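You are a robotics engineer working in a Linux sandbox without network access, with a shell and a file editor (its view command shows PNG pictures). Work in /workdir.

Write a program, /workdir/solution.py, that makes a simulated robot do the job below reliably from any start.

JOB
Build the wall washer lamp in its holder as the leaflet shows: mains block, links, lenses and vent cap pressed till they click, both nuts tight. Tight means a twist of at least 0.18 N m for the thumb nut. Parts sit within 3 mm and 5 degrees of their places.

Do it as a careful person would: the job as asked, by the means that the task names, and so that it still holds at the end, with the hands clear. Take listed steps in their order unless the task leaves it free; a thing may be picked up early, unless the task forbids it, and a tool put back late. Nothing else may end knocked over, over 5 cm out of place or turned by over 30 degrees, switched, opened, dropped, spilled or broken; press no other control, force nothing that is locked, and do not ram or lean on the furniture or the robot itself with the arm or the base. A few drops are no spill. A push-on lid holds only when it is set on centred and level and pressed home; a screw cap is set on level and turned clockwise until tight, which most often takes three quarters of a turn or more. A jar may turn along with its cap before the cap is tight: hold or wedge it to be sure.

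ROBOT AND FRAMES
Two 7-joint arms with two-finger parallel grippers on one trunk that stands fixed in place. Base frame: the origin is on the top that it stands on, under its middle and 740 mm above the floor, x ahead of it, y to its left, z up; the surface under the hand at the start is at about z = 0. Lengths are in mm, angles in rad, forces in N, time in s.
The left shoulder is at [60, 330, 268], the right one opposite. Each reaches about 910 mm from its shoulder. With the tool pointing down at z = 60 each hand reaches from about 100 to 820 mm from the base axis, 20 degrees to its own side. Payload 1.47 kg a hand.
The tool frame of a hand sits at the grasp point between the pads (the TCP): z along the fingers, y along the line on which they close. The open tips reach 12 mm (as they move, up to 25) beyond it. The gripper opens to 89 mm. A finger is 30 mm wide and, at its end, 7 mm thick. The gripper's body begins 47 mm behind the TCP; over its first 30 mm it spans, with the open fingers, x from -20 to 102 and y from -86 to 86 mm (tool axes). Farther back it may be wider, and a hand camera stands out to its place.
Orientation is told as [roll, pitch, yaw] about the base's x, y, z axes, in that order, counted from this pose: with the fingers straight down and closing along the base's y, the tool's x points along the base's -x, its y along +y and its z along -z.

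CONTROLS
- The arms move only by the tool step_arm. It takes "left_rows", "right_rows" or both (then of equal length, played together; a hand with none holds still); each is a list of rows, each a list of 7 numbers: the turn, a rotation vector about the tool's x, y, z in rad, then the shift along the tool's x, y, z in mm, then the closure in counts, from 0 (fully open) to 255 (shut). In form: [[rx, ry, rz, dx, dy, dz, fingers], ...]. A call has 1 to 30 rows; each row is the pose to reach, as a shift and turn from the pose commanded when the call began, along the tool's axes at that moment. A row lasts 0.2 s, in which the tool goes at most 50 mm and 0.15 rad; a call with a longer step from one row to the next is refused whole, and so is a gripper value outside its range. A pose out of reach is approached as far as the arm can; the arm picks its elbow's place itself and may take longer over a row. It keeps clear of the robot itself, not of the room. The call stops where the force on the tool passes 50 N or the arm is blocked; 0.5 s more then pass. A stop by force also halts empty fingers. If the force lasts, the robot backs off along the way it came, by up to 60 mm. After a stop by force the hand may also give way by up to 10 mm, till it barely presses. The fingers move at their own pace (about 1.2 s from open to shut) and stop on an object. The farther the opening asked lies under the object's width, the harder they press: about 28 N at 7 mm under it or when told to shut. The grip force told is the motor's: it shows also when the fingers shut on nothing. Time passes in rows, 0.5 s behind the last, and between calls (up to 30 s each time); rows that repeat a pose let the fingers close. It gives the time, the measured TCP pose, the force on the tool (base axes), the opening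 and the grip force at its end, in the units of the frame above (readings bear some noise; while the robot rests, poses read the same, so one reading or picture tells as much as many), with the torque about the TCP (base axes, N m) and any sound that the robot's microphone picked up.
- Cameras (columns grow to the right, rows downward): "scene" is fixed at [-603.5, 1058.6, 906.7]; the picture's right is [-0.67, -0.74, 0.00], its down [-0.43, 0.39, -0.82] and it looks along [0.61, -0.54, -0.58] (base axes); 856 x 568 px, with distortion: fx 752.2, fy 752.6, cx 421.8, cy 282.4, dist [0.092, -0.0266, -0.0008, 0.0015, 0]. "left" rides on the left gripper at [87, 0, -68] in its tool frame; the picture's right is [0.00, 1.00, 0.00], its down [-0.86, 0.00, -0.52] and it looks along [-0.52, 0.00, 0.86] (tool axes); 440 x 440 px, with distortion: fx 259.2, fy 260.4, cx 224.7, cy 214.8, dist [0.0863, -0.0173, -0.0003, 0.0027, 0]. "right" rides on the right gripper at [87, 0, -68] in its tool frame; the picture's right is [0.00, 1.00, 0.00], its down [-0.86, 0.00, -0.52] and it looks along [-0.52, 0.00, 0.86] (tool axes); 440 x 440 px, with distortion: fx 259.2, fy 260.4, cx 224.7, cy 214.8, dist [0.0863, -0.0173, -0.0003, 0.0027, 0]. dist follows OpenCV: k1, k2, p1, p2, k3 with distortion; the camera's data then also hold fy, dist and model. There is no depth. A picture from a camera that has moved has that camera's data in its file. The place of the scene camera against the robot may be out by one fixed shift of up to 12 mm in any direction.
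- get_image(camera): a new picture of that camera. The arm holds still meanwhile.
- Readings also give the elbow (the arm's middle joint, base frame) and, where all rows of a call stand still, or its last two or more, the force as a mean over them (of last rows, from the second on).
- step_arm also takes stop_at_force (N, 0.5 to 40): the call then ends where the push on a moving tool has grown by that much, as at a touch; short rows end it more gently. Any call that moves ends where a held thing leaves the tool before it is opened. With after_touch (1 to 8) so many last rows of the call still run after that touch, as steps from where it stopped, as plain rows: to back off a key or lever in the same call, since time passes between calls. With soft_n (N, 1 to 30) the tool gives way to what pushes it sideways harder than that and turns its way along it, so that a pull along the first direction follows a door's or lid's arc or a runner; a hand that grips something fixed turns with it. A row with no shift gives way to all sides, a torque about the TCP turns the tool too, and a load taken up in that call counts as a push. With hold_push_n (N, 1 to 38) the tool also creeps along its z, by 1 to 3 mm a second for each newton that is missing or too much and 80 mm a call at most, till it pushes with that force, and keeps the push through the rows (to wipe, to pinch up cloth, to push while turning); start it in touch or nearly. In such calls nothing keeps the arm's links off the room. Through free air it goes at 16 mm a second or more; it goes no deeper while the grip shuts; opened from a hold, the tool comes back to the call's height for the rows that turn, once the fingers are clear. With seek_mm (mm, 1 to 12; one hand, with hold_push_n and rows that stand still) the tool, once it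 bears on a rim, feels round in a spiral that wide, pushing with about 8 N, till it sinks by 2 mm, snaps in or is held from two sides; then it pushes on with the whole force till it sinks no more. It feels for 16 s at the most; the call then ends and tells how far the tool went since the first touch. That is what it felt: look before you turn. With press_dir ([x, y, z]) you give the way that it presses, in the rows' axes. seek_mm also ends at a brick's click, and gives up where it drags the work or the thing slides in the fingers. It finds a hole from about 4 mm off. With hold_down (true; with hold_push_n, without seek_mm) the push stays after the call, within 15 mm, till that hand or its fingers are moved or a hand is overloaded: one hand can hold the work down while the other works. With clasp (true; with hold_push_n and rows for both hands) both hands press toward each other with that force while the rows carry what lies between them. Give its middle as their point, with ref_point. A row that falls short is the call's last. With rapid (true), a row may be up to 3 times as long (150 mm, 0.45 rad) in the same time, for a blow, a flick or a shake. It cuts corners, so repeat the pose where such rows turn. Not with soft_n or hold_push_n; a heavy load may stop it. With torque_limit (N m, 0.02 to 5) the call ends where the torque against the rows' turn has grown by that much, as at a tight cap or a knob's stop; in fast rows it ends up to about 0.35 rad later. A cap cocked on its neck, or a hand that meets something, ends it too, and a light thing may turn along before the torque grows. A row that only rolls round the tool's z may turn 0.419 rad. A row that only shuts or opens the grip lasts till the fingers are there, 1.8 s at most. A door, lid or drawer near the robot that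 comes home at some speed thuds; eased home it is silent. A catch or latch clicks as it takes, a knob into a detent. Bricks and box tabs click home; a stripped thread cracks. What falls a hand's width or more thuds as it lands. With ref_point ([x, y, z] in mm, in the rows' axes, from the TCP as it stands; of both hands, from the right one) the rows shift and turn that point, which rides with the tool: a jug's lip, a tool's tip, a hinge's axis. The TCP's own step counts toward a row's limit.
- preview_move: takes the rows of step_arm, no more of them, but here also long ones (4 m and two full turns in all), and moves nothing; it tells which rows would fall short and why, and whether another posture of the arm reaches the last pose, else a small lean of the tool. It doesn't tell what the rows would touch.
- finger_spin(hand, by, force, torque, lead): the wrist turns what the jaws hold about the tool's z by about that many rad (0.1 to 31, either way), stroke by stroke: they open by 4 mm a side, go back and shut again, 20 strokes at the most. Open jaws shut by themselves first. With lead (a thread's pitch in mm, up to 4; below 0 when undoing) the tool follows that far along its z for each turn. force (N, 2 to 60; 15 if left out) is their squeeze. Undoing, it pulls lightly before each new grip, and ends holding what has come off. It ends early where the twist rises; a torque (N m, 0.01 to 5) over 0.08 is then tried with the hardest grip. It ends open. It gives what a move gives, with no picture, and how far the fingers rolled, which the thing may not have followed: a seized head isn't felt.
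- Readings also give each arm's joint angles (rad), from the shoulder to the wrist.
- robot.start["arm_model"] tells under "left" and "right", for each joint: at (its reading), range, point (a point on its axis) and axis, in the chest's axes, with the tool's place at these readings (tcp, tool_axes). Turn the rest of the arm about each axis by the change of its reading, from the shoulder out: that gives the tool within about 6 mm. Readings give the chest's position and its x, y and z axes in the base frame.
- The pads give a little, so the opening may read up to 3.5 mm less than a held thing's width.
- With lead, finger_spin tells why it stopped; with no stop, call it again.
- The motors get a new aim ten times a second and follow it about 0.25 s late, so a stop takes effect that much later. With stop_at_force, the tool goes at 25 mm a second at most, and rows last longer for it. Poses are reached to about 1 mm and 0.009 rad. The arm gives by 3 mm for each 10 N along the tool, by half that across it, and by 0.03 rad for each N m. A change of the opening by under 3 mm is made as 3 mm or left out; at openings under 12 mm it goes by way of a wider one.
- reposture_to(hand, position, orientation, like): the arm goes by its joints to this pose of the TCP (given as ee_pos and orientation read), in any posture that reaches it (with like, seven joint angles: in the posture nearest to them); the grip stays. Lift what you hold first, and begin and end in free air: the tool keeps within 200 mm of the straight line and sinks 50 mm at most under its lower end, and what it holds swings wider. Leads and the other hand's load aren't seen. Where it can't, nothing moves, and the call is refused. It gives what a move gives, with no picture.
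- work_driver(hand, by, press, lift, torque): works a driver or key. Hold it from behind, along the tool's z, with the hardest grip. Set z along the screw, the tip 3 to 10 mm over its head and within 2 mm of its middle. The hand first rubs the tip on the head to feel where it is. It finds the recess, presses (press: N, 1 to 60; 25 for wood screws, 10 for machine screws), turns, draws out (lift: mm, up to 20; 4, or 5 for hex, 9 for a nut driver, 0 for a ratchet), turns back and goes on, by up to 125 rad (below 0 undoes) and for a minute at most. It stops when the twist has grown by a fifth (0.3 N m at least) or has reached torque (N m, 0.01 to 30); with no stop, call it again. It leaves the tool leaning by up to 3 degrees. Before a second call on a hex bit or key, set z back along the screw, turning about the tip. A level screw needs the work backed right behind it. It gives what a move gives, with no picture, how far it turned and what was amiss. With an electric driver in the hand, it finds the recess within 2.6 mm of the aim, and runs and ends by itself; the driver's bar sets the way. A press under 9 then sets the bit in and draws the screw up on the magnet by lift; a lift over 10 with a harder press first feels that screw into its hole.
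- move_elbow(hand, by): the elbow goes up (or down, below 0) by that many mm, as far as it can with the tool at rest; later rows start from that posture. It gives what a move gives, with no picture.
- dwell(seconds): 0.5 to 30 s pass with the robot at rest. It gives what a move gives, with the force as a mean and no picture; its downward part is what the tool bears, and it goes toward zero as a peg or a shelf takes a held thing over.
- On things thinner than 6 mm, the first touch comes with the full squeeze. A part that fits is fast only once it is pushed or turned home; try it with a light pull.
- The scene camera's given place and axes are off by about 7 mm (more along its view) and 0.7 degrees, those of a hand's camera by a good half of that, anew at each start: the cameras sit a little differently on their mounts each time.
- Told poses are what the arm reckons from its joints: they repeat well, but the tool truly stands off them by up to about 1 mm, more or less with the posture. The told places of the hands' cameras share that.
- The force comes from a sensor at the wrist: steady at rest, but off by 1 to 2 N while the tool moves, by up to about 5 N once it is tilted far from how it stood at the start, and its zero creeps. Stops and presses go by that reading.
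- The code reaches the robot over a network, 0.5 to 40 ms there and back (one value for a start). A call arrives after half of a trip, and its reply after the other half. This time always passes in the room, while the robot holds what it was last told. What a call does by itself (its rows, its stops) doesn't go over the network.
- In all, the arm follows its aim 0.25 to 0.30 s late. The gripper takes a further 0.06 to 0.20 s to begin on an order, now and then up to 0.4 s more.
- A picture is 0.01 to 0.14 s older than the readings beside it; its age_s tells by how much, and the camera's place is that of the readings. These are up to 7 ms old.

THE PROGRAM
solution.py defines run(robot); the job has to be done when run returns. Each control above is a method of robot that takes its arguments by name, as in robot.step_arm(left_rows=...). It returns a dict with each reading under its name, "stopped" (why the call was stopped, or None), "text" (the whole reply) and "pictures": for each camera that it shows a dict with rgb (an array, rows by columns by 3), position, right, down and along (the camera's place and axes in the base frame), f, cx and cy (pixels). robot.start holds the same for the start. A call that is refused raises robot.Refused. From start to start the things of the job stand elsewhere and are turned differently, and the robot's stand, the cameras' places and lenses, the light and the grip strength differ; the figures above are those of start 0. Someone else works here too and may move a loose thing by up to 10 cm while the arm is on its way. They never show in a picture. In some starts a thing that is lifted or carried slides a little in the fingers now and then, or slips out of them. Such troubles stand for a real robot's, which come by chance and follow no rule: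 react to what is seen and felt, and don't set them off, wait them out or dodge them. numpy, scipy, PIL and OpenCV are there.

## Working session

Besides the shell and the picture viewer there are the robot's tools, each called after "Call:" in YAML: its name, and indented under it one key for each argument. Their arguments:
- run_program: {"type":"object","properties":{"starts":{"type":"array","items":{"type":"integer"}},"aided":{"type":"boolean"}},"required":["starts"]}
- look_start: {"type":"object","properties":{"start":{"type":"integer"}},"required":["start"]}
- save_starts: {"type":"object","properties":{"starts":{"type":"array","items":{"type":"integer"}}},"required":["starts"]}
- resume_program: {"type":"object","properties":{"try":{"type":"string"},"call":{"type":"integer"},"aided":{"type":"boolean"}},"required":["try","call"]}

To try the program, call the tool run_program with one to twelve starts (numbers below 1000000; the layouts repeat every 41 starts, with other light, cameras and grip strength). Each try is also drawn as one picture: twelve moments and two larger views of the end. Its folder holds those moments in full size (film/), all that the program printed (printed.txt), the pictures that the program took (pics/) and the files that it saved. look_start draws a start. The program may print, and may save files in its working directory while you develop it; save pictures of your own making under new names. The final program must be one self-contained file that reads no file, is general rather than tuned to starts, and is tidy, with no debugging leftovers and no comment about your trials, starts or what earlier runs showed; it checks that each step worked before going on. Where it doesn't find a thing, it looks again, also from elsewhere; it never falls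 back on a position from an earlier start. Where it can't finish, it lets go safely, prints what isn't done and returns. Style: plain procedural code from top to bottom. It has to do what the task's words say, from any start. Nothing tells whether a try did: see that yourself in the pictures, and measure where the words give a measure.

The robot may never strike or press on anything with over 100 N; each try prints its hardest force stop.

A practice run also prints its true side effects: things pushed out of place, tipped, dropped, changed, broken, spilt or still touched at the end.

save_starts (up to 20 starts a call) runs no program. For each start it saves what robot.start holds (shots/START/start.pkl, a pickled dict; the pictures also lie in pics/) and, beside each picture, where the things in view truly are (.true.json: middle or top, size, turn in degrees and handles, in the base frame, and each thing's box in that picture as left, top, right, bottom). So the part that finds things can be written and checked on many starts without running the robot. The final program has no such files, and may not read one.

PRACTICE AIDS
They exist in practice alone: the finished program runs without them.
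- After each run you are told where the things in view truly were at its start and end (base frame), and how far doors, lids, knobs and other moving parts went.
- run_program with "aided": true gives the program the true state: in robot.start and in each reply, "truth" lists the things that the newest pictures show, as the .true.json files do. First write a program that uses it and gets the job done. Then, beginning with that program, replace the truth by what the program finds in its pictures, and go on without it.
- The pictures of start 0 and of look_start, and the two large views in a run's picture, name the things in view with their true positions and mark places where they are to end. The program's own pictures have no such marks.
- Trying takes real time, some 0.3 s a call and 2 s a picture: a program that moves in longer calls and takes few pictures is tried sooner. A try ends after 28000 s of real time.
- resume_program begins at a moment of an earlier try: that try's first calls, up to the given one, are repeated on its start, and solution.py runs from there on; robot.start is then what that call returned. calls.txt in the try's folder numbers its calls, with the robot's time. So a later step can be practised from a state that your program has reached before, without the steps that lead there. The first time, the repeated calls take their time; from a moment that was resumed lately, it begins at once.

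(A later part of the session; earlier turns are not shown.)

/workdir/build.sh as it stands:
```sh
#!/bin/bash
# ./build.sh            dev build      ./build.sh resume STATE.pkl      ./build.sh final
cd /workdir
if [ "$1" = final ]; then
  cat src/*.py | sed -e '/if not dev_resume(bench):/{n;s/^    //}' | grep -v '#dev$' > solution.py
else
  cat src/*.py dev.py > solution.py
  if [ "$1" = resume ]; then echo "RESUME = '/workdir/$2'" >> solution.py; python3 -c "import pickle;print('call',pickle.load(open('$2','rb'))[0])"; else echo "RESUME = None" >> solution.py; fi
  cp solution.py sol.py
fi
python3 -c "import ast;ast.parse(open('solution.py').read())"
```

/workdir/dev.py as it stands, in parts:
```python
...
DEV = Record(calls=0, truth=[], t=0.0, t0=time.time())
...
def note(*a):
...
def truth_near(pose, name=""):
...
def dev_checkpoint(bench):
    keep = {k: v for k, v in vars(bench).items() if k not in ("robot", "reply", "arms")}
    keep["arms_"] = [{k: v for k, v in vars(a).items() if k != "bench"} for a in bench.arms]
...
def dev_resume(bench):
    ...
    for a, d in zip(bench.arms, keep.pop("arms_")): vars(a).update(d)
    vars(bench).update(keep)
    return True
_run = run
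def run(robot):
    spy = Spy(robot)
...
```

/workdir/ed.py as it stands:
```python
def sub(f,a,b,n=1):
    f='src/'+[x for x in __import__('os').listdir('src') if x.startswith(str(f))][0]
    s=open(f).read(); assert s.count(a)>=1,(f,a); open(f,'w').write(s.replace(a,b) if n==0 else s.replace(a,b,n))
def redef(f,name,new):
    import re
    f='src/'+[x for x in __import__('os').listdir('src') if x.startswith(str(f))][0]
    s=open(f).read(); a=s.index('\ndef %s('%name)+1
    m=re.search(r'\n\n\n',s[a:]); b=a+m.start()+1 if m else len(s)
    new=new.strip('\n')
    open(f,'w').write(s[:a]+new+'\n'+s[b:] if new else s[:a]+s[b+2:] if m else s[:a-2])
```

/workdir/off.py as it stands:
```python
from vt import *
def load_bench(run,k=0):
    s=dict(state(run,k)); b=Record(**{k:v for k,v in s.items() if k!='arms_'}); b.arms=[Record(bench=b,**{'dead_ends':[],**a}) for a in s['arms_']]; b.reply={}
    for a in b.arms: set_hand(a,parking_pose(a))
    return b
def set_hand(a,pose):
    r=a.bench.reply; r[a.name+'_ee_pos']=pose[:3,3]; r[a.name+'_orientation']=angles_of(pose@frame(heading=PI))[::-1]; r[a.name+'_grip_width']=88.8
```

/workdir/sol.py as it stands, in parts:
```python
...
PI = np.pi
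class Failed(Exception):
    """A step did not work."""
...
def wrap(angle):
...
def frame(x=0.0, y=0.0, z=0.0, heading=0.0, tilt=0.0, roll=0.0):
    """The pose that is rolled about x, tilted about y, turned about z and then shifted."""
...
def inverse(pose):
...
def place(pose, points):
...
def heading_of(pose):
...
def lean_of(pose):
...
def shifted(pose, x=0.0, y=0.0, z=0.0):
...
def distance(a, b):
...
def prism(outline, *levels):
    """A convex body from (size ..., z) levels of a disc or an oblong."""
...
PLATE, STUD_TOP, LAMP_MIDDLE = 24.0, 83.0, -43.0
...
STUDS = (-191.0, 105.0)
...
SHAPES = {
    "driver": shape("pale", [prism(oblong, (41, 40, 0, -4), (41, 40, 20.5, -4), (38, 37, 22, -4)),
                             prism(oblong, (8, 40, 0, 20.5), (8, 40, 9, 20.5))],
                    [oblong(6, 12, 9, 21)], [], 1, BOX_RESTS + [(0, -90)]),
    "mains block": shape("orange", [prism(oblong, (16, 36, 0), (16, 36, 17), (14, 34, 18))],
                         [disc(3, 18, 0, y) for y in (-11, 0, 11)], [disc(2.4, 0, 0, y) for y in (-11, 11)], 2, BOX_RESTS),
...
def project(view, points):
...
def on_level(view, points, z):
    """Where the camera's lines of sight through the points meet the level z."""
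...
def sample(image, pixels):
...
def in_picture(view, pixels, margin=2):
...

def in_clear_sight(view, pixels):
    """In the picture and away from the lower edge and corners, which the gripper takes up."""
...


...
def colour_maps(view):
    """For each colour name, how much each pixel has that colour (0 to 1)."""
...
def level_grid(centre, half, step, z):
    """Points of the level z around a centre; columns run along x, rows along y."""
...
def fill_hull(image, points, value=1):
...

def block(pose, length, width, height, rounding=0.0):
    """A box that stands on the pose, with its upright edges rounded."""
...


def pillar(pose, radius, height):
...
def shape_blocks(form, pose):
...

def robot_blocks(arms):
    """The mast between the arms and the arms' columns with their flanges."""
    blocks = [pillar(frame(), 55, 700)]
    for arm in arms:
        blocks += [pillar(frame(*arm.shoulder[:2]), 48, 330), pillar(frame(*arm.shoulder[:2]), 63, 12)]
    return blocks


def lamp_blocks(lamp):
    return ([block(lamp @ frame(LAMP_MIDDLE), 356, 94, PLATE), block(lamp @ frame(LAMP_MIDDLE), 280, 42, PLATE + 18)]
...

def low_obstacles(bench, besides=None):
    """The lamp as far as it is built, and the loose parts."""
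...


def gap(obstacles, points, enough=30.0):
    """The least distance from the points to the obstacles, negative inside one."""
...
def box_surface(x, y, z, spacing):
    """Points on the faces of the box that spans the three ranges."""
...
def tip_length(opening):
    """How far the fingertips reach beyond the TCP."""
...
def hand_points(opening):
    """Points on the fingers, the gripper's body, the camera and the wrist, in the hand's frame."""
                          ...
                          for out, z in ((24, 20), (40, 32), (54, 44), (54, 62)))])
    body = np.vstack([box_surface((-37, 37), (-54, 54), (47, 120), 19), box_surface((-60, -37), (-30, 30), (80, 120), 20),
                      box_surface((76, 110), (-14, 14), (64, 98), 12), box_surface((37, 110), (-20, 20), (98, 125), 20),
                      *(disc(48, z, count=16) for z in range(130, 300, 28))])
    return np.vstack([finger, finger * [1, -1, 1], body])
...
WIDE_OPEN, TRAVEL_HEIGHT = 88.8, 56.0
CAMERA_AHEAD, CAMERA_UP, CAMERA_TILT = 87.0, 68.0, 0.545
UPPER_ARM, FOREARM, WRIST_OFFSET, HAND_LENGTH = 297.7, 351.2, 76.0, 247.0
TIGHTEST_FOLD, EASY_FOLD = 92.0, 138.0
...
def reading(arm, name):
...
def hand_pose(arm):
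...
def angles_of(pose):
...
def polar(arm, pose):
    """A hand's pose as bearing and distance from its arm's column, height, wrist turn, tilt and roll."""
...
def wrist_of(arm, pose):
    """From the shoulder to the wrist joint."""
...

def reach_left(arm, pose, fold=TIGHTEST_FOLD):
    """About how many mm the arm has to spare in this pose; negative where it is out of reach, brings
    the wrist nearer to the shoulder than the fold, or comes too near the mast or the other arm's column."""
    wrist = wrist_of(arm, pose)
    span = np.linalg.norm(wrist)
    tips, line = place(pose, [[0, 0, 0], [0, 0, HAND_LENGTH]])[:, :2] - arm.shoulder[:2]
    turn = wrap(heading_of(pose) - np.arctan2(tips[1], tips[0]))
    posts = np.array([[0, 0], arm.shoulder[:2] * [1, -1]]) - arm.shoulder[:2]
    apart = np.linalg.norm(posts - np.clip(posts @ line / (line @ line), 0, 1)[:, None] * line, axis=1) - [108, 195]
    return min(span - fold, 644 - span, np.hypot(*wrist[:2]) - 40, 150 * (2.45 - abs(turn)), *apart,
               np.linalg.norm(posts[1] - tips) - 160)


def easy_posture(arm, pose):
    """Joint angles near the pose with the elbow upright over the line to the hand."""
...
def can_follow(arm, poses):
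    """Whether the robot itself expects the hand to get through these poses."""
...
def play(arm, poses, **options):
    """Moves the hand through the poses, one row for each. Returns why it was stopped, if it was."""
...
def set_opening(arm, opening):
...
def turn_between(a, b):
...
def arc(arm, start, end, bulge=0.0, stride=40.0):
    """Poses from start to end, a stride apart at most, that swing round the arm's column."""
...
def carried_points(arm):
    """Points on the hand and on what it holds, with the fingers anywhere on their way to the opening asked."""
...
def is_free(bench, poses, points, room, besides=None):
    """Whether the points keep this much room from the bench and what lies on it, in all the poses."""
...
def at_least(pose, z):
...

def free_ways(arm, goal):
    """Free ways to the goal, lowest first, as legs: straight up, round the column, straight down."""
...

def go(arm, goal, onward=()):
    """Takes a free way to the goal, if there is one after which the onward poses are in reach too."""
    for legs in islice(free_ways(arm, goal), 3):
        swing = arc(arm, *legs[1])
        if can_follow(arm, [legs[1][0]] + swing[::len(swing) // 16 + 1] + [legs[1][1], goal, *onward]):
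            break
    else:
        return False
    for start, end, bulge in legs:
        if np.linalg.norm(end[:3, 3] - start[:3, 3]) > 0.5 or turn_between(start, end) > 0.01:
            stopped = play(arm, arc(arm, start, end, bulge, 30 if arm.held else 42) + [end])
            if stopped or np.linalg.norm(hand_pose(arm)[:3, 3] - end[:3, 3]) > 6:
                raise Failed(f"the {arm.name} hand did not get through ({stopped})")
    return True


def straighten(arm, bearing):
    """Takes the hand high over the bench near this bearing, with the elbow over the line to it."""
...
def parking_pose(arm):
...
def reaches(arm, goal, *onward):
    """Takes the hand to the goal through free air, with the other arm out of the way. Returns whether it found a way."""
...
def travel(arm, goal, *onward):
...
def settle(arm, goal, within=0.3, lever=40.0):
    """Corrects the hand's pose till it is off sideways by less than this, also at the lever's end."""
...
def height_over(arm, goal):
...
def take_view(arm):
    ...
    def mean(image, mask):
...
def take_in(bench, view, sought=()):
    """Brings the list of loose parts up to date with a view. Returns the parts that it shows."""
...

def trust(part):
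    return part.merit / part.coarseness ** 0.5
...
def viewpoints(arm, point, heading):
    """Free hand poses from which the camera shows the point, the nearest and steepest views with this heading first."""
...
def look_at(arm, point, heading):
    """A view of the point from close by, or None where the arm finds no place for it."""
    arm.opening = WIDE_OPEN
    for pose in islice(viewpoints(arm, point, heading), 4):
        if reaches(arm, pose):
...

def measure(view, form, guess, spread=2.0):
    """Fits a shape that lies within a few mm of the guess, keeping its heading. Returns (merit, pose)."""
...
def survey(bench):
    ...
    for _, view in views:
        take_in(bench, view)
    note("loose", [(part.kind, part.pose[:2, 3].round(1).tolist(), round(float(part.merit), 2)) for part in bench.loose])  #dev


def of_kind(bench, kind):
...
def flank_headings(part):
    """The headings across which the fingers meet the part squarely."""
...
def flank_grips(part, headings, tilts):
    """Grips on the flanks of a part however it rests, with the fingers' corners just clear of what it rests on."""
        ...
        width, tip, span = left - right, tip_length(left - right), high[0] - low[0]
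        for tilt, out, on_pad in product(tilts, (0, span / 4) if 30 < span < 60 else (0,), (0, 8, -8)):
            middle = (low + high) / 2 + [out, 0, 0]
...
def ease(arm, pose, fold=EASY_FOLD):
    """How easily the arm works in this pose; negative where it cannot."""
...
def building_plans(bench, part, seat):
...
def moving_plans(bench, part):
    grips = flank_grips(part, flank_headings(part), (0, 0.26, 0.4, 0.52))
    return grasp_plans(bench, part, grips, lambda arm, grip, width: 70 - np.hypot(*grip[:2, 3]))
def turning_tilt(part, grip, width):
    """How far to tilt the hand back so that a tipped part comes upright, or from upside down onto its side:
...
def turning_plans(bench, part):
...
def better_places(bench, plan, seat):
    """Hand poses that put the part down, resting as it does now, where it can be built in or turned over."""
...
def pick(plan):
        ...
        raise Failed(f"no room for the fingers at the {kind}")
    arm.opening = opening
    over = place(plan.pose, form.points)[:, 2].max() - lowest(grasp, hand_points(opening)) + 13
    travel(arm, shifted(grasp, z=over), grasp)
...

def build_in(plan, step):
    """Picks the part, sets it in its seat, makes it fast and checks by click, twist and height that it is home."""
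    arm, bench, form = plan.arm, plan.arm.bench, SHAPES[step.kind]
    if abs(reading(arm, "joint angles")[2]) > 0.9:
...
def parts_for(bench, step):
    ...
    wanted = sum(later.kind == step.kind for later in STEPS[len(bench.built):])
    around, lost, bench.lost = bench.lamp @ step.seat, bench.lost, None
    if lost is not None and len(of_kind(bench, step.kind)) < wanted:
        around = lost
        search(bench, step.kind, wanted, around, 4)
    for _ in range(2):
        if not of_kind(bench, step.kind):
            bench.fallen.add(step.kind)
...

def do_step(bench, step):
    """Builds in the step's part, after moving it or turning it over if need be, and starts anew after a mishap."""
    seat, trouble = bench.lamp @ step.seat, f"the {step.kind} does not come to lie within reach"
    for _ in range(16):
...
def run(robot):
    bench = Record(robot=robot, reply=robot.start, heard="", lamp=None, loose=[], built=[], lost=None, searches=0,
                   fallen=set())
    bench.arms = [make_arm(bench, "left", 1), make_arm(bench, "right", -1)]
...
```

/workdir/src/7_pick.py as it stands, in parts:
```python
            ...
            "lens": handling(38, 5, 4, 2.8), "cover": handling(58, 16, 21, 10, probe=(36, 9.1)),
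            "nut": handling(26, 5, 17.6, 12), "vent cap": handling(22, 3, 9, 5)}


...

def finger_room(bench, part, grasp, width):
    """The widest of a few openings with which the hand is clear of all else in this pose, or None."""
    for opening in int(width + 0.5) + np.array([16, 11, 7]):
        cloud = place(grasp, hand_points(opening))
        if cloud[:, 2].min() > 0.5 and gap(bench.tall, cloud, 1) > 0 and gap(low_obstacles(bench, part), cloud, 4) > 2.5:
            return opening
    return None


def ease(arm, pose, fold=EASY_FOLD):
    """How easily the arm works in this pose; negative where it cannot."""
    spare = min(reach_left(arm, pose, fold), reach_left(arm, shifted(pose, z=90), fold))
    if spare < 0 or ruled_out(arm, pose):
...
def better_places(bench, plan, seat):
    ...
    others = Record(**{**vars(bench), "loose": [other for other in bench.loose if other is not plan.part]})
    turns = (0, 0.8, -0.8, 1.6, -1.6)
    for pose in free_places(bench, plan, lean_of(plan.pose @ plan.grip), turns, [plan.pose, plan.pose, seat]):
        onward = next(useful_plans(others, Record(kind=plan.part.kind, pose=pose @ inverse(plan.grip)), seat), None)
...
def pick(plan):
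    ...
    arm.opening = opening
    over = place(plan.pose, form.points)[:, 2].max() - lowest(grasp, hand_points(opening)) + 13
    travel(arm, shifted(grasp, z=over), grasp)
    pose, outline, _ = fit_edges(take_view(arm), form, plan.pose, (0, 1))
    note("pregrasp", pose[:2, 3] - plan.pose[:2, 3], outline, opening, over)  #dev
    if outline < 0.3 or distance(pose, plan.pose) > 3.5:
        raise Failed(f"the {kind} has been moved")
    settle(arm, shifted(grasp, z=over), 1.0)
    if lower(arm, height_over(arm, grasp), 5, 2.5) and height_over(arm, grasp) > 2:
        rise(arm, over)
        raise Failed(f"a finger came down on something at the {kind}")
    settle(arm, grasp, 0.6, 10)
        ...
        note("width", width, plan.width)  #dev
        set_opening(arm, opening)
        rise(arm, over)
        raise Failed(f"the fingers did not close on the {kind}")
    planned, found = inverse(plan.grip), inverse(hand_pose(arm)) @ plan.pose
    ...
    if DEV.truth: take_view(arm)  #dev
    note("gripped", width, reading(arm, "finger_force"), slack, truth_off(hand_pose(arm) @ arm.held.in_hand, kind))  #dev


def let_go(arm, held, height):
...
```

View /workdir/v/a.png

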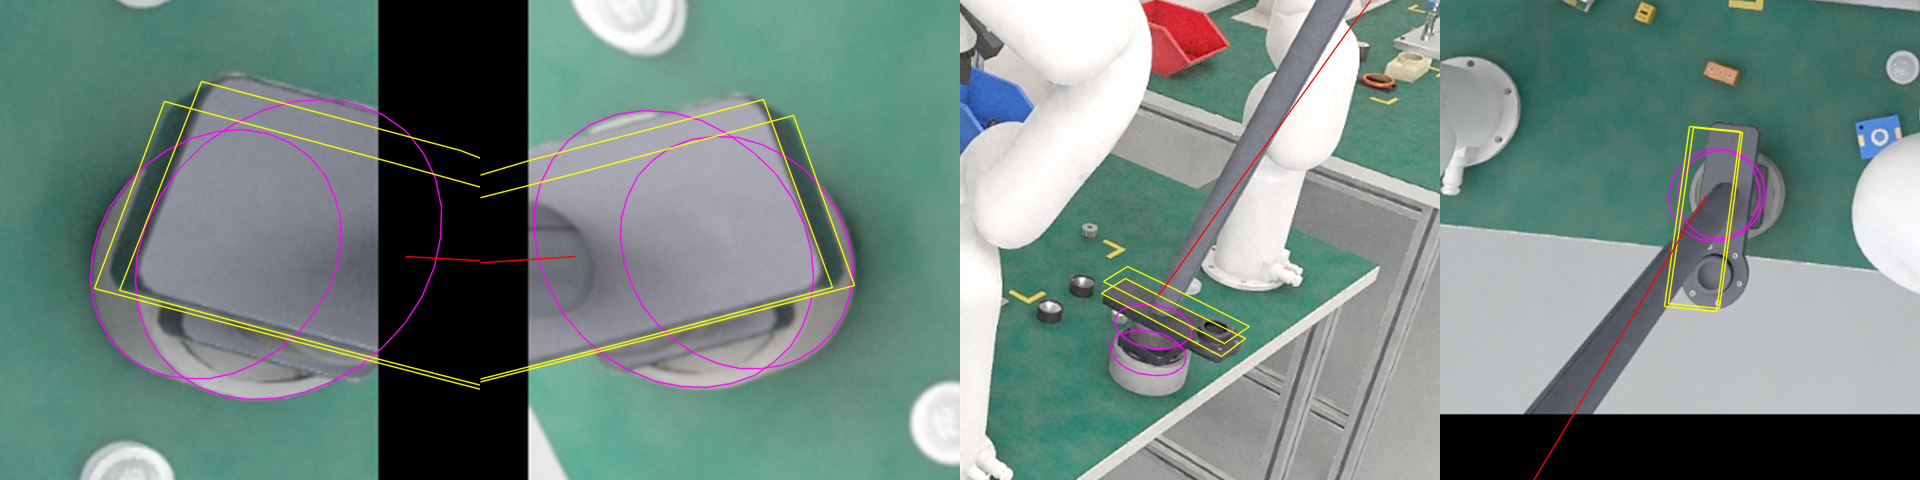

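```bash
cd /workdir
cat > /tmp/e4.py <<'EOF'
from ed import *
redef(3,'robot_blocks','''
def robot_blocks(arms):
    """The foot, plate and leaning pole of the mast, and the arms' columns with their flanges and plugs."""
    blocks = [pillar(frame(), 52, 75), block(frame(-25, 0, 66), 196, 66, 37), pillar(MAST_POLE, 27, 700)]
    for arm in arms:
        foot = frame(*arm.shoulder[:2])
        blocks += [pillar(foot, 48, 330), pillar(foot, 63, 12), block(foot @ frame(-60), 90, 60, 60)]
    return blocks
''')
sub(3,'def block(pose','MAST_POLE = frame(z=95, tilt=-0.35)\n\n\ndef block(pose')
redef(4,'reach_left','''
def reach_left(arm, pose, fold=TIGHTEST_FOLD):
    """About how many mm the arm has to spare in this pose; negative where it is out of reach, brings
    the wrist nearer to the shoulder than the fold, or comes too near the mast or a column."""
    wrist = wrist_of(arm, pose)
    span = np.linalg.norm(wrist)
    top, *tips = place(pose, [[0, 0, HAND_LENGTH], [0, 48, -12], [0, -48, -12]])
    column, other = arm.shoulder[:2], arm.shoulder[:2] * [1, -1]
    turn = wrap(heading_of(pose) - np.arctan2(*(pose[:2, 3] - column)[::-1]))
    line, posts = top[:2] - column, np.array([place(MAST_POLE, [0, 0, top[2] - 80])[:2], other]) - column
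    apart = np.linalg.norm(posts - np.clip(posts @ line / (line @ line), 0, 1)[:, None] * line, axis=1) - [80, 195]
    feet = np.linalg.norm(np.array(tips)[:, None, :2] - [[0, 0], column, other], axis=2) - [69, 96, 150]
    return min(span - fold, 644 - span, np.hypot(*wrist[:2]) - 40, 150 * (2.45 - abs(turn)), *apart, 2 * feet.min())
''')
redef(4,'free_ways','''
def drawn_back(pose):
    """A hand that leans toward its camera is drawn back along its fingers before it goes straight up."""
    return pose @ frame(z=55 * (angles_of(pose)[1] > 0.15))


def free_ways(arm, goal):
    """Free ways to the goal, lowest first, as legs: back and up, round the column, down and in."""
    start, points = hand_pose(arm), carried_points(arm)
    out, back = drawn_back(start), drawn_back(goal)
    for level in min(out[2, 3], back[2, 3]) + np.r_[0:120:15, 120:390:45]:
        rise, fall = at_least(out, level), at_least(back, level)
        if gap(arm.bench.tall, place(fall, points), 1) < 0:
            return
        if min(place(pose, points)[:, 2].min() for pose in (rise, fall)) < TRAVEL_HEIGHT \\
                or not is_free(arm.bench, [fall], points, 10):
            continue
        for bulge in (0, 70, -70, 140):
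            poses = arc(arm, rise, fall, bulge, 18)
            if min(reach_left(arm, pose) for pose in poses) > min(reach_left(arm, rise), 0) - 4 \\
                    and is_free(arm.bench, poses, points, 10):
                yield [(start, out, 0), (out, rise, 0), (rise, fall, bulge), (fall, back, 0), (back, goal, 0)]
''')
redef(4,'go','''
def go(arm, goal, onward=()):
    """Takes a free way to the goal, if there is one after which the onward poses are in reach too."""
    for legs in islice(free_ways(arm, goal), 0, 12, 2):
        (_, out, _), (_, rise, _), swing, (fall, back, _), _ = legs
        poses = arc(arm, *swing)
        if can_follow(arm, [out, rise] + poses[::len(poses) // 16 + 1] + [fall, back, goal, *onward]):
            break
    else:
        return False
    for start, end, bulge in legs:
        if np.linalg.norm(end[:3, 3] - start[:3, 3]) > 0.5 or turn_between(start, end) > 0.01:
            stopped = play(arm, arc(arm, start, end, bulge, 30 if arm.held else 42) + [end])
            if stopped or np.linalg.norm(hand_pose(arm)[:3, 3] - end[:3, 3]) > 6:
                raise Failed(f"the {arm.name} hand did not get through ({stopped})")
    return True
''')
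redef(4,'lower','''
def glide(arm, shift, force, stride):
    """Shifts the hand in a straight line, or till it touches something. Returns whether it did."""
    pose, count = hand_pose(arm), int(np.clip(np.ceil(np.linalg.norm(shift) / stride), 1, 22))
    return play(arm, [shifted(pose, *np.multiply(shift, k / count)) for k in range(1, count + 1)], stop_at_force=force) is not None


def lower(arm, depth, force=4.0, stride=1.0):
    return glide(arm, [0, 0, -depth], force, stride)
''')
redef(7,'finger_room','''
def finger_room(bench, part, grasp, width):
    """The widest of a few openings with which the hand comes into this pose clear of all else, or None."""
    for opening in int(width + 0.5) + np.array([16, 11, 7]):
        cloud = np.vstack([place(grasp @ frame(z=back), hand_points(opening)) for back in (0, 14, 45, 85)])
        if cloud[:, 2].min() > 0.5 and gap(bench.tall, cloud, 1) > 0 and gap(low_obstacles(bench, part), cloud, 4) > 2.5:
            return opening
    return None
''')
sub(7,'reach_left(arm, shifted(pose, z=90), fold))','reach_left(arm, at_least(drawn_back(pose), pose[2, 3] + 90), fold))')
sub(7,'''    over = place(plan.pose, form.points)[:, 2].max() - lowest(grasp, hand_points(opening)) + 13
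    travel(arm, shifted(grasp, z=over), grasp)
''','''    over = place(plan.pose, form.points)[:, 2].max() - lowest(grasp, hand_points(opening)) + 13
    above = grasp @ frame(z=over / grasp[2, 2])
    travel(arm, above, grasp)
''')
sub(7,'''    settle(arm, shifted(grasp, z=over), 1.0)
    if lower(arm, height_over(arm, grasp), 5, 2.5) and height_over(arm, grasp) > 2:
        rise(arm, over)
''','''    settle(arm, above, 1.0)
    if glide(arm, grasp[:3, 3] - hand_pose(arm)[:3, 3], 5, 2.5) and height_over(arm, grasp) > 2:
        play(arm, arc(arm, hand_pose(arm), above))
''')
sub(7,'''        set_opening(arm, opening)
        rise(arm, over)
''','''        set_opening(arm, opening)
        play(arm, arc(arm, hand_pose(arm), above))
''')
sub(7,'''truth_off(hand_pose(arm) @ arm.held.in_hand, kind))  #dev
''','''truth_off(hand_pose(arm) @ arm.held.in_hand, kind))  #dev
    rise(arm, 12)
''')
EOF
python3 /tmp/e4.py && sed -n '/^def put_down/,/^def move_to/p' src/7_pick.py
```

```text
def put_down(arm, places):
    """Sets the held part on the mat with the hand in the first of these poses that proves free,
    or else where it was taken from."""
    held = arm.held
    for goal in chain(islice(places, 6), [held.origin]):
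        if go(arm, shifted(goal, z=26), [goal]):
            settle(arm, shifted(goal, z=26), 1.5)
            lower(arm, 26.5, 3, 1.5)
            note("put", hand_pose(arm)[:3, 3] - goal[:3, 3], np.degrees(polar(arm, goal)[3:5]), reading(arm, "joint angles"))  #dev
            if height_over(arm, goal) < 8 or goal is held.origin:
                break
            rise(arm, 26)
    else:
        raise Failed(f"the {arm.name} hand has no place to put the {held.kind} down")
    part = Record(kind=held.kind, pose=nearest_rest(held.kind, hand_pose(arm) @ held.in_hand), merit=0.6, coarseness=1.0)
    let_go(arm, held, 62)
    arm.bench.loose.append(part)


def move_to_better_place(bench, part, seat):
```

```bash
cd /workdir && python3 - <<'EOF'
from ed import *
sub(4,'islice(free_ways(arm, goal), 0, 12, 2)','islice(free_ways(arm, goal), 5)')
sub(7,'let_go(arm, held, 62)','let_go(arm, held, 32)')
EOF
./build.sh && cat > t11.py <<'EOF'
# offline planning at hard positions
from off import *
sol.note=lambda *a:None
HARD=[('lens',121,7,35),('link',113,264,128),('reflector',47,-147,0),('lens',75,-223,0),('lens',71,-95,0),('lens',2,101,0),('red module',47,537,145),('red module',104,43,-154),('red module',39,235,85),('nut',9,-200,0),('red module',30,571,-26),('lens',63,225,0),('reflector',91,-60,0),('driver',43,508,2),('link',147,364,-141),('lens',71,-67,0),('red module',162,359,116),('driver',111,28,124),('reflector',17,-231,0),('lens',99,35,0),('lens',93,21,0),('red module',103,41,-172),('lens',148,-284,0),('lens',14,-157,0),('nut',95,4,0),('red module',95,416,-175),('link',84,423,20),('link',56,207,22),('mains block',137,248,-86),('vent cap',10,-90,0),('vent cap',0,-260,0),('link',20,410,45),('driver',60,105,30),('mains block',90,-10,45)]
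if __name__=='__main__':
  for run in ('runs/025_start9','runs/025_start24'):
    b=load_bench(run,17); b.tall=robot_blocks(b.arms)+b.tall[5:]; print(run)
    for kind,x,y,yaw in HARD:
        t0=time.time(); p=Record(kind=kind,pose=frame(x,y,0,np.radians(yaw))); b.loose=[p]; seat=b.lamp@next(s for s in STEPS if s.kind==kind).seat
        plan=next(building_plans(b,p,seat),None); how='build'
        if plan is None:
            how='move'; plan=next((q for q in islice(moving_plans(b,p),6) if next(better_places(b,q,seat),None) is not None),None)
        if plan is None: print('  ',kind,x,y,'NO PLAN',len(list(moving_plans(b,p)))); continue
        a=plan.arm; g=plan.pose@plan.grip; vp=next(viewpoints(a,place(p.pose,[0,0,15]),heading_of(g)),None)
        set_hand(a,vp if vp is not None else parking_pose(a)); w=next(free_ways(a,g@frame(z=30)),None)
        if vp is None or w is None or run.endswith('9'): print('  ',kind,x,y,how,a.name,'ease %.0f'%plan.ease,'r %.0f turn %.0f tilt %.0f'%(polar(a,g)[1],*np.degrees(polar(a,g)[3:5])),'NOVIEW' if vp is None else 'view %.0f'%vp[2,3],'NOWAY' if w is None else '','%.1fs'%(time.time()-t0))
EOF
python3 t11.py
```

```text
runs/025_start9
   lens 121 7 build right ease 64 r 343 turn -67 tilt 0 view 70  0.1s
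   link 113 264 move left ease 14 r 94 turn -1 tilt 30 view 215  0.2s
   reflector 47 -147 move right ease 58 r 183 turn -27 tilt 23 view 70  0.2s
   lens 75 -223 move right ease 40 r 117 turn 7 tilt 30 view 165  0.3s
   lens 71 -95 build left ease 48 r 425 turn -1 tilt 0 view 70  0.0s
   lens 2 101 build right ease 12 r 435 turn -8 tilt 0 view 70  0.1s
   red module 47 537 move left ease 56 r 207 turn -39 tilt 23 view 70  0.1s
   red module 104 43 move right ease 64 r 378 turn -57 tilt 0 view 70  0.1s
   red module 39 235 move left ease 31 r 111 turn 7 tilt 30 view 165  0.1s
   nut 9 -200 move right ease 41 r 151 turn 42 tilt 30 view 125  0.2s
   red module 30 571 build left ease 38 r 243 turn 57 tilt 0 view 70  0.0s
   lens 63 225 move left ease 36 r 114 turn -2 tilt 30 view 165  0.2s
   reflector 91 -60 build left ease 62 r 391 turn 40 tilt 0 view 70  0.0s
   driver 43 508 move left ease 57 r 178 turn -3 tilt 23 view 70  0.1s
   link 147 364 NO PLAN 0
   lens 71 -67 move left ease 56 r 403 turn 43 tilt 0 view 70  0.3s
   red module 162 359 move left ease 36 r 117 turn 9 tilt 30 view 165  0.5s
   driver 111 28 move right ease 63 r 367 turn -47 tilt 0 view 70  0.2s
   reflector 17 -231 move right ease 33 r 123 turn 19 tilt 30 view 165  0.6s
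   lens 99 35 move right ease 60 r 366 turn -62 tilt 15 view 70  0.4s
   lens 93 21 move right ease 56 r 359 turn -60 tilt 15 view 70  0.3s
   red module 103 41 move right ease 63 r 375 turn -75 tilt 0 view 70  0.1s
   lens 148 -284 move right ease 34 r 108 turn -5 tilt 30 view 165  0.6s
   lens 14 -157 move right ease 50 r 180 turn -59 tilt 30 view 70  0.1s
   nut 95 4 move right ease 58 r 336 turn -83 tilt 15 view 70  0.3s
   red module 95 416 NO PLAN 0
   link 84 423 NO PLAN 0
   link 56 207 move left ease 38 r 131 turn 22 tilt 30 view 165  0.1s
   mains block 137 248 move left ease 7 r 124 turn -35 tilt 23 view 165  0.2s
   vent cap 10 -90 build left ease 18 r 423 turn 7 tilt 0 view 70  0.0s
   vent cap 0 -260 move right ease 26 r 101 turn 4 tilt 30 view 215  0.3s
   link 20 410 NO PLAN 0
   driver 60 105 build right ease 41 r 433 turn 120 tilt 0 view 70  0.0s
   mains block 90 -10 move left ease 37 r 358 turn 38 tilt 15 view 70  0.1s
runs/025_start24
   link 147 364 NO PLAN 0
   lens 93 21 NO PLAN 0
   nut 95 4 NO PLAN 0
   red module 95 416 NO PLAN 0
   link 84 423 NO PLAN 0
   link 20 410 NO PLAN 0
   mains block 90 -10 NO PLAN 0
```

```bash
cd /workdir && python3 - <<'EOF'
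from ed import *
sub(4,'[0, 48, -12], [0, -48, -12]','[0, 42, -12], [0, -42, -12]')
sub(4,'[69, 96, 150]','[71, 91, 150]')
sub(3,'''    body = np.vstack([box_surface((-37, 37), (-54, 54), (47, 120), 19), box_surface((-60, -37), (-30, 30), (80, 120), 20),
                      box_surface((76, 110), (-14, 14), (64, 98), 12), box_surface((37, 110), (-20, 20), (98, 125), 20),
''','''    body = np.vstack([box_surface((-21, 37), (-54, 54), (47, 77), 19), box_surface((-37, 37), (-54, 54), (77, 120), 19),
                      box_surface((-60, -37), (-30, 30), (80, 120), 20), box_surface((76, 110), (-14, 14), (64, 98), 12),
                      box_surface((37, 110), (-20, 20), (98, 125), 20),
''')
sub(3,'block(frame(-25, 0, 66), 196, 66, 37)','block(frame(-25, 0, 70), 192, 64, 32)')
sub(7,'(0, 0.26, 0.4, 0.52))','(0, 0.13, 0.26, 0.4, 0.52))')
sub(7,'(0, 8, -8)):','(0, 8, -8, 12, -12)):')
EOF
./build.sh; sed -i "s/or run.endswith('9')/or (run.endswith('9') and plan.ease<30)/" t11.py; python3 t11.py; python3 - <<'EOF'
import sys; sys.path.insert(0,'/workdir')
from off import *
b=load_bench('runs/025_start9',17); a=b.arms[0]
for kind,x,y,yaw in [('link',147,364,-141),('red module',95,416,-175),('link',84,423,20)]:
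    p=Record(kind=kind,pose=frame(x,y,0,np.radians(yaw))); b.loose=[p]
    G=flank_grips(p, flank_headings(p), (0.4,0.52))
    G.sort(key=lambda g:-reach_left(a,g[0]@g[1],138))
    for g in G[:3]: print(kind,polar(a,g[0]@g[1]),reach_left(a,g[0]@g[1],138),ease(a,g[0]@g[1]),finger_room(b,p,g[0]@g[1],g[2]))
EOF
```

```text
runs/025_start9
   link 113 264 move left ease 19 r 94 turn -1 tilt 30 view 215  0.2s
   lens 2 101 build left ease 21 r 236 turn -121 tilt 0 view 95 NOWAY 0.0s
   link 147 364 move left ease 10 r 102 turn 16 tilt 30 view 215  0.2s
   red module 95 416 NO PLAN 0
   link 84 423 NO PLAN 0
   mains block 137 248 move left ease 14 r 119 turn -37 tilt 30 view 165  0.2s
   vent cap 10 -90 build left ease 18 r 423 turn 7 tilt 0 view 70  0.0s
   link 20 410 NO PLAN 0
runs/025_start24
   lens 2 101 build left ease 21 r 236 turn -121 tilt 0 view 95 NOWAY 0.0s
   red module 95 416 NO PLAN 0
   link 84 423 NO PLAN 0
   link 20 410 NO PLAN 0
link [  0.4  102.02  30.68   0.28   0.52   0.  ] 4.184280278004849 2.9789703131312857 32
link [ 0.38 95.37 30.68  0.3   0.52  0.  ] -9.536341350464369 -9.536341350464369 32
link [  0.39 100.16  30.4    0.29   0.4    0.  ] -12.309466259668952 -12.309466259668952 32
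red module [  1.24 103.27  28.83   0.42   0.52   0.  ] -5.564057176206717 -5.564057176206717 66
red module [  1.23 101.33  28.43   0.43   0.4    0.  ] -14.20167713754563 -14.20167713754563 66
red module [ 1.19 93.8  28.83  0.47  0.52  0.  ] -26.563846467734606 -26.563846467734606 66
link [  1.37 103.67  30.71   0.55   0.52   0.  ] -15.556292203316332 -15.556292203316332 36
link [  1.36 102.02  30.43   0.56   0.4    0.  ] -16.846517475297787 -16.846517475297787 36
link [ 1.33 97.83 30.71  0.59  0.52  0.  ] -29.27253572257618 -29.27253572257618 36
```

```bash
cd /workdir && python3 - <<'EOF'
from ed import *
sub(7,'(0, span / 4) if 30 < span < 60 else (0,)','(0, 0.2 * span, 0.38 * span) if 30 < span < 60 else (0,)')
sub(7,'''    arm.opening = opening
    over =''','''    set_opening(arm, opening)
    over =''')
EOF
./build.sh; python3 - <<'EOF'
import sys; sys.path.insert(0,'/workdir')
from off import *
sol.note=lambda *a:None
b=load_bench('runs/025_start13',2); b.tall=robot_blocks(b.arms)+b.tall[5:]
b.loose=[p for p in b.loose if p.kind!='red module']
p=Record(kind='red module',pose=frame(213.5,169.7,0,np.radians(-85))@SHAPES['red module'].rests[1]); b.loose.append(p)
print([(q.kind,q.pose[:2,3].round()) for q in b.loose if distance(q.pose,p.pose)<150], b.lamp[:2,3])
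seat=b.lamp@STEPS[2].seat
t0=time.time(); T=list(turning_plans(b,p)); print(len(T),time.time()-t0)
top=p.pose[:3,2]; G=flank_grips(p,flank_headings(p),(0,.2,.4,.6)); print(len(G))
for g in sorted(G,key=lambda g:turning_tilt(p,g[1],g[2])[0])[:12]: print(np.degrees([heading_of(g[0]@g[1]),lean_of(g[0]@g[1])]),g[2],np.array(turning_tilt(p,g[1],g[2])),[round(ease(a,g[0]@g[1])) for a in b.arms],finger_room(b,p,g[0]@g[1],g[2]))
M=list(islice(moving_plans(b,p),6)); print(len(M))
for m in M[:3]:
    t0=time.time(); print(m.arm.name,m.ease,next(better_places(b,m,seat),None) is not None,time.time()-t0)
EOF
```

```text
[('link', array([175., 164.])), ('blue module', array([ 91., 184.])), ('green module', array([202., 266.])), ('red module', array([214., 170.]))] [234.38 -92.92]
2 0.9348258972167969
204
[ 5.   34.38] 50.0 [ 0.04 -0.96] [43, 41] None
[ 5.   34.38] 50.0 [ 0.04 -0.96] [43, 41] None
[ 5.   34.38] 50.0 [ 0.04 -0.96] [43, 41] None
[ 5.   34.38] 50.0 [ 0.04 -0.96] [43, 41] None
[ 5.   34.38] 50.0 [ 0.04 -0.96] [43, 41] None
[ 5.   34.38] 50.0 [ 0.04 -0.96] [43, 41] None
[ 5.   34.38] 50.0 [ 0.04 -0.96] [43, 41] None
[95.   34.38] 42.00000000000001 [ 0.04 -0.96] [-61, -64] None
[95.   34.38] 42.00000000000001 [ 0.04 -0.96] [-59, -62] None
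[95.   34.38] 42.00000000000001 [ 0.04 -0.96] [-64, -66] None
[95.   34.38] 42.00000000000001 [ 0.04 -0.96] [-62, -65] None
[95.   34.38] 42.00000000000001 [ 0.04 -0.96] [-61, -64] None
2
right 16.437658213033476 True 0.2022237777709961
right 11.700280607846912 True 0.20971226692199707
```

```bash
cd /workdir && cat > /tmp/e5.py <<'EOF'
from ed import *
redef(2,'in_clear_sight','''
def clear_of_gripper(x, y):
    """Whether a line of sight misses the lower edge and corners of the picture, which the gripper takes up."""
    return y < np.where(abs(x) > 0.36, 0.19, 0.68)


def in_clear_sight(view, pixels):
    return in_picture(view, pixels) & clear_of_gripper(*np.moveaxis((pixels - view.centre) / view.focal, -1, 0))
''')
sub(3,'def low_obstacles(','''def lamp_surface(bench):
    """The lamp as far as it is built, without its small pins and ridges."""
    blocks = [block(bench.lamp @ frame(LAMP_MIDDLE), 356, 94, 10), block(bench.lamp @ frame(LAMP_MIDDLE), 328, 66, PLATE)]
    blocks += [pillar(bench.lamp @ frame(x), 5, STUD_TOP) for x in STUDS]
    return blocks + [piece for part in bench.built for piece in shape_blocks(SHAPES[part.kind], part.pose)]


def low_obstacles(''')
sub(5,'def trust(part):','''def change_on_lamp(bench, before, after):
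    """Points of the largest patch on or against the holder that has come since the earlier view, or None."""
    level = 35.0
    grid = level_grid(place(bench.lamp, [LAMP_MIDDLE, 0, 0]), 260, 1.0, level)
    old, new = (np.log(cv2.GaussianBlur(sample(view.rgb, project(view, grid)), (0, 0), 1.2) + 25) for view in (before, after))
    pixels = project(after, grid)
    seen = in_clear_sight(after, pixels) & (sample(colour_maps(after)["mat"], pixels) < 0.5)
    changed = (seen & (abs(new - old - np.median((new - old)[seen], 0)).max(2) > 0.12)).astype(np.uint8)
    zone = np.zeros_like(changed)
    for image, points, value in [(zone, place(bench.lamp, prism(oblong, *((376, 114, z, LAMP_MIDDLE) for z in (0, 60)))), 1),
                                 *((changed, place(part.pose, SHAPES[part.kind].points), 0) for part in bench.loose)]:
        fill_hull(image, (on_level(after, points, level) - grid[0, 0])[:, :2], value)
    solid = ndimage.binary_fill_holes(ndimage.binary_closing(ndimage.binary_opening(changed, np.ones((2, 2))), np.ones((5, 5))))
    labels, count = ndimage.label(ndimage.binary_opening(solid, np.ones((9, 9))))
    areas = [(zone[labels == label]).sum() for label in range(1, count + 1)]
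    if DEV: cv2.imwrite("change_%d.png" % DEV.calls, np.hstack([np.exp(new)[..., ::-1] - 25, np.dstack([changed * 255, (labels > 0) * 255, zone * 90])]))  #dev
    if max(areas, default=0) < 60:
        return None
    patch, surface = grid[labels == np.argmax(areas) + 1], lamp_surface(bench)
    rest = next((z for z in range(100, 8, -2) if gap(surface, on_level(after, patch.mean(0)[None], z)) < 8), 8)
    return on_level(after, patch, rest + 3)


def trust(part):''')
sub(6,'def measure(view','''def overview_poses(arm):
    """Hand poses from which the camera shows the whole lamp, or most of it, the best first."""
    middle = arm.bench.lamp @ frame(LAMP_MIDDLE)
    area, poses = place(middle, box_surface((-200, 200), (-65, 65), (0, 60), 40)), []
    for height, turn, tilt, ahead in product((330, 390, 450), (0, 0.7, -0.7, 1.4, -1.4), (0, -0.27, -0.54), range(-120, 200, 40)):
        camera = frame(*middle[:2, 3], height, polar(arm, middle)[0] + turn) @ frame(ahead, tilt=tilt)
        up, left, back = place(inverse(camera @ frame(tilt=CAMERA_TILT)), area).T
        shown = (np.maximum(abs(up), abs(left)) < -0.78 * back) & clear_of_gripper(left / back, up / back)
        poses.append((height + abs(ahead) + 25 * abs(turn) - 1500 * shown.mean(), camera @ frame(-CAMERA_AHEAD, 0, -CAMERA_UP)))
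    return (pose for _, pose in sorted(poses, key=lambda entry: entry[0])
            if reach_left(arm, pose, EASY_FOLD) > 15 and is_free(arm.bench, [pose], hand_points(89), 12))


def remember_lamp(arm):
    """Keeps a picture of the whole lamp, to tell later whether something has fallen on it."""
    arm.opening = WIDE_OPEN
    for pose in islice(overview_poses(arm), 4):
        if reaches(arm, pose):
            arm.bench.overview = Record(arm=arm, pose=pose, view=take_view(arm))
            return


def stray_on_lamp(bench):
    """Points of what has come to lie on or against the lamp since it was last pictured, or None."""
    last = bench.overview
    if last is None:
        return None
    last.arm.opening = WIDE_OPEN
    travel(last.arm, last.pose)
    settle(last.arm, last.pose, 1.0)
    return change_on_lamp(bench, last.view, take_view(last.arm))


def measure(view''')
sub(6,'''    arm.opening = WIDE_OPEN
    for pose in islice(overview_poses(arm), 4):''','''    arm.opening, arm.bench.overview = WIDE_OPEN, None
    for pose in islice(overview_poses(arm), 4):''')
sub(6,'''        take_in(bench, view)
    note("loose"''','''        take_in(bench, view)
    remember_lamp(bench.arms[0])
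    note("loose"''')
redef(7,'move_to_better_place','''
def move_to_better_place(bench, part, seat):
    """Moves a part that cannot be used from where it lies, or else a neighbour that is in the fingers' way."""
    for plan in islice(moving_plans(bench, part), 6):
        if next(better_places(bench, plan, seat), None) is not None:
            note("relay", part.kind, plan.arm.name, plan.pose[:2, 3], np.degrees(lean_of(plan.pose @ plan.grip)), plan.width)  #dev
            pick(plan)
            put_down(plan.arm, better_places(bench, plan, seat))
            return
    neighbours = [other for other in bench.loose if other.kind != "cover" and 0 < distance(other.pose, part.pose) < 85]
    neighbours.sort(key=lambda other: distance(other.pose, part.pose))
    plan = next((plan for other in neighbours for plan in moving_plans(bench, other)), None)
    if plan is None:
        bench.loose, bench.lost = [other for other in bench.loose if other is not part], part.pose
        raise Failed(f"the {part.kind} is out of reach")
    note("relay neighbour", plan.part.kind, plan.pose[:2, 3])  #dev
    pick(plan)
    places = free_places(bench, plan, lean_of(plan.pose @ plan.grip), WRIST_TURNS, [plan.pose])
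    put_down(plan.arm, (pose for pose in places if distance(pose, part.pose) > 130))
''')
sub(7,'''    turns = (0, 0.8, -0.8, 1.6, -1.6)
    for pose in free_places(bench, plan, lean_of(plan.pose @ plan.grip), turns,''','''    for pose in free_places(bench, plan, lean_of(plan.pose @ plan.grip), WRIST_TURNS,''')
sub(7,'"vent cap": handling(22, 3, 9, 5)}','"vent cap": handling(22, 3, 9, 5)}\nWRIST_TURNS = (0, 0.8, -0.8, 1.6, -1.6)')
open('src/7_pick.py','a').write('''

def stray_plans(bench, kind, patch):
    """Ways to pinch whatever lies at the patch with the fingertips above the lamp, the lowest and narrowest first."""
    solids, plans = lamp_surface(bench) + low_obstacles(Record(lamp=None, built=[], loose=bench.loose)), []
    for k, along in product(range(24), (0, 11, -11)):
        turned = frame(*patch.mean(0)[:2], 0, heading_of(bench.lamp) + k * PI / 12)
        points = place(inverse(turned), patch)
        right, left = np.percentile(points[abs(points[:, 0] - along) < 15, 1], [0, 100])
        width, opening = left - right, int(min(left - right + 22, 86))
        sweep = box_surface((-15, 15), (-opening / 2, opening / 2), (0, 0.1), 4) + [along, (left + right) / 2, 0]
        for tips in np.arange(2, patch[0, 2] + 12, 2) if width < 76 else ():
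            grasp = turned @ frame(along, (left + right) / 2, tips + tip_length(width - 4))
            if gap(solids, place(shifted(turned, z=tips), sweep), 3) > 1.5 \\
                    and gap(solids + bench.tall, place(grasp, hand_points(opening)), 3) > 1.5:
                plans += [(tips + 0.5 * width + 0.4 * abs(along) + 3 * arm.parked,
                           Record(arm=arm, part=Record(kind=kind), pose=turned, grasp=grasp, width=width, opening=opening))
                          for arm in bench.arms if ease(arm, grasp, TIGHTEST_FOLD) > 0]
                break
    return [plan for _, plan in sorted(plans, key=lambda entry: entry[0])]


def clear_lamp(bench, kind):
    """Takes a part that has fallen on or against the lamp to the mat, where it is searched for afterwards."""
    for higher in (0, 5, 0, 10, -2):
        patch = stray_on_lamp(bench)
        plans = [] if patch is None else stray_plans(bench, kind, patch)
        note("stray", kind, None if patch is None else (place(inverse(bench.lamp), patch.mean(0)), len(patch), truth_near(frame(*patch.mean(0)), kind)), len(plans))  #dev
        if not plans:
            return
        plan = plans[0]
        arm, grasp = plan.arm, shifted(plan.grasp, z=higher)
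        travel(arm, shifted(grasp, z=60), grasp)
        set_opening(arm, plan.opening)
        if lower(arm, height_over(arm, grasp), 4, 2.5):
            rise(arm, 2.5)
        set_opening(arm, 0)
        width = reading(arm, "grip_width")
        note("pinch", place(inverse(bench.lamp), hand_pose(arm)[:3, 3]), np.degrees(wrap(heading_of(grasp) - heading_of(bench.lamp))), height_over(arm, grasp), plan.width, width)  #dev
        if width < 7 or lower(arm, -7, 4, 0.5):
            set_opening(arm, plan.opening)
            rise(arm, 45)
            continue
        rise(arm, 35, 5)
        plan.width, plan.grip = reading(arm, "grip_width"), frame(z=tip_length(width) + 25)
        arm.held = held = Record(kind=kind, width=plan.width, in_hand=inverse(plan.grip), origin=shifted(grasp, z=2))
        for goal in islice(free_places(bench, plan, 0, WRIST_TURNS, [grasp]), 6):
            if go(arm, shifted(goal, z=10), [shifted(goal, z=-24)]):
                lower(arm, 34, 3, 1.6)
                bench.lost = hand_pose(arm)
                let_go(arm, held, 45)
                return
''')
sub(8,'''    around, lost, bench.lost = bench.lamp @ step.seat, bench.lost, None
    if lost is not None and len(of_kind(bench, step.kind)) < wanted:
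        around = lost
''','''    around = bench.lamp @ step.seat
    if bench.lost is not None and len(of_kind(bench, step.kind)) < wanted:
        if step.kind in bench.fallen:
            clear_lamp(bench, step.kind)
        around = bench.lost
''')
sub(8,'''    for _ in range(2):
        if not of_kind(bench, step.kind):''','''    bench.lost = None
    for _ in range(2):
        if not of_kind(bench, step.kind):''')
sub(8,'''            do_step(bench, step)
''','''            remember_lamp(do_step(bench, step))
''')
sub(8,'''                build_in(plan, step)
                return
''','''                build_in(plan, step)
                return plan.arm
''')
sub(8,'''if need be, and starts anew after a mishap."""''','''if need be, and starts anew after
    a mishap. Returns the arm that did it."""''')
sub(8,'''fallen=set())''','''fallen=set(), overview=None)''')
s=open('dev.py').read()
s=s.replace('''if k not in ("robot", "reply", "arms")}''','''if k not in ("robot", "reply", "arms", "overview")}''')
s=s.replace('''    vars(bench).update(keep)
''','''    vars(bench).update(keep)
    if len(bench.tall) < 9 or bench.tall[0].half[2] > 100: bench.tall = robot_blocks(bench.arms) + bench.tall[5:]
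    remember_lamp(min(bench.arms, key=lambda arm: arm.parked))
''')
open('dev.py','w').write(s)
EOF
python3 /tmp/e5.py && ./build.sh && python3 - <<'EOF'
import sys; sys.path.insert(0,'/workdir')
from off import *
for r in ('025_start10','025_start11','025_start2','025_start24','025_start9'):
    b=load_bench('runs/'+r,5); b.tall=robot_blocks(b.arms)+b.tall[5:]
    for a in b.arms:
        t0=time.time(); p=next(overview_poses(a)); cam=p@frame(87,0,68)
        area=place(b.lamp@frame(LAMP_MIDDLE), box_surface((-200, 200), (-65, 65), (0, 60), 40))
        up,left,back=place(inverse(cam@frame(tilt=CAMERA_TILT)),area).T
        shown=(np.maximum(abs(up), abs(left)) < -0.78 * back) & clear_of_gripper(left / back, up / back)
        print(r,a.name,polar(a,p),cam[:3,3]-place(b.lamp,[LAMP_MIDDLE,0,0]),shown.mean().round(2),'%.2f'%(time.time()-t0))
EOF
```

```text
025_start10 left [ -0.22 189.75 286.95  -1.61  -0.54   0.  ] [  0.  -0. 390.] 1.0 0.04
025_start10 right [  1.28 565.82 286.95   0.    -0.54   0.  ] [  0.   0. 390.] 0.99 0.04
025_start11 left [ -1.12 545.85 286.95  -0.75  -0.54   0.  ] [  0.  -0. 390.] 1.0 0.04
025_start11 right [  0.78 205.78 226.95  -0.95  -0.54   0.  ] [-39.39   6.98 330.  ] 0.99 0.04
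025_start2 left [ -0.13 201.52 241.26   0.    -0.27   0.  ] [ 39.64  -5.32 330.  ] 0.99 0.03
025_start2 right [  1.23 629.18 286.95   0.    -0.54  -0.  ] [  0.   0. 390.] 0.99 0.04
025_start24 left [ -1.07 389.1  286.95  -0.77  -0.54   0.  ] [  0.   0. 390.] 1.0 0.04
025_start24 right [  1.16 283.09 241.26  -0.85  -0.27   0.  ] [  0.   0. 330.] 0.96 0.04
025_start9 left [ -0.99 266.29 226.95   0.89  -0.54  -0.  ] [-39.82   3.82 330.  ] 1.0 0.04
025_start9 right [  1.03 455.8  286.95   0.76  -0.54   0.  ] [  0.   0. 390.] 1.0 0.04
```

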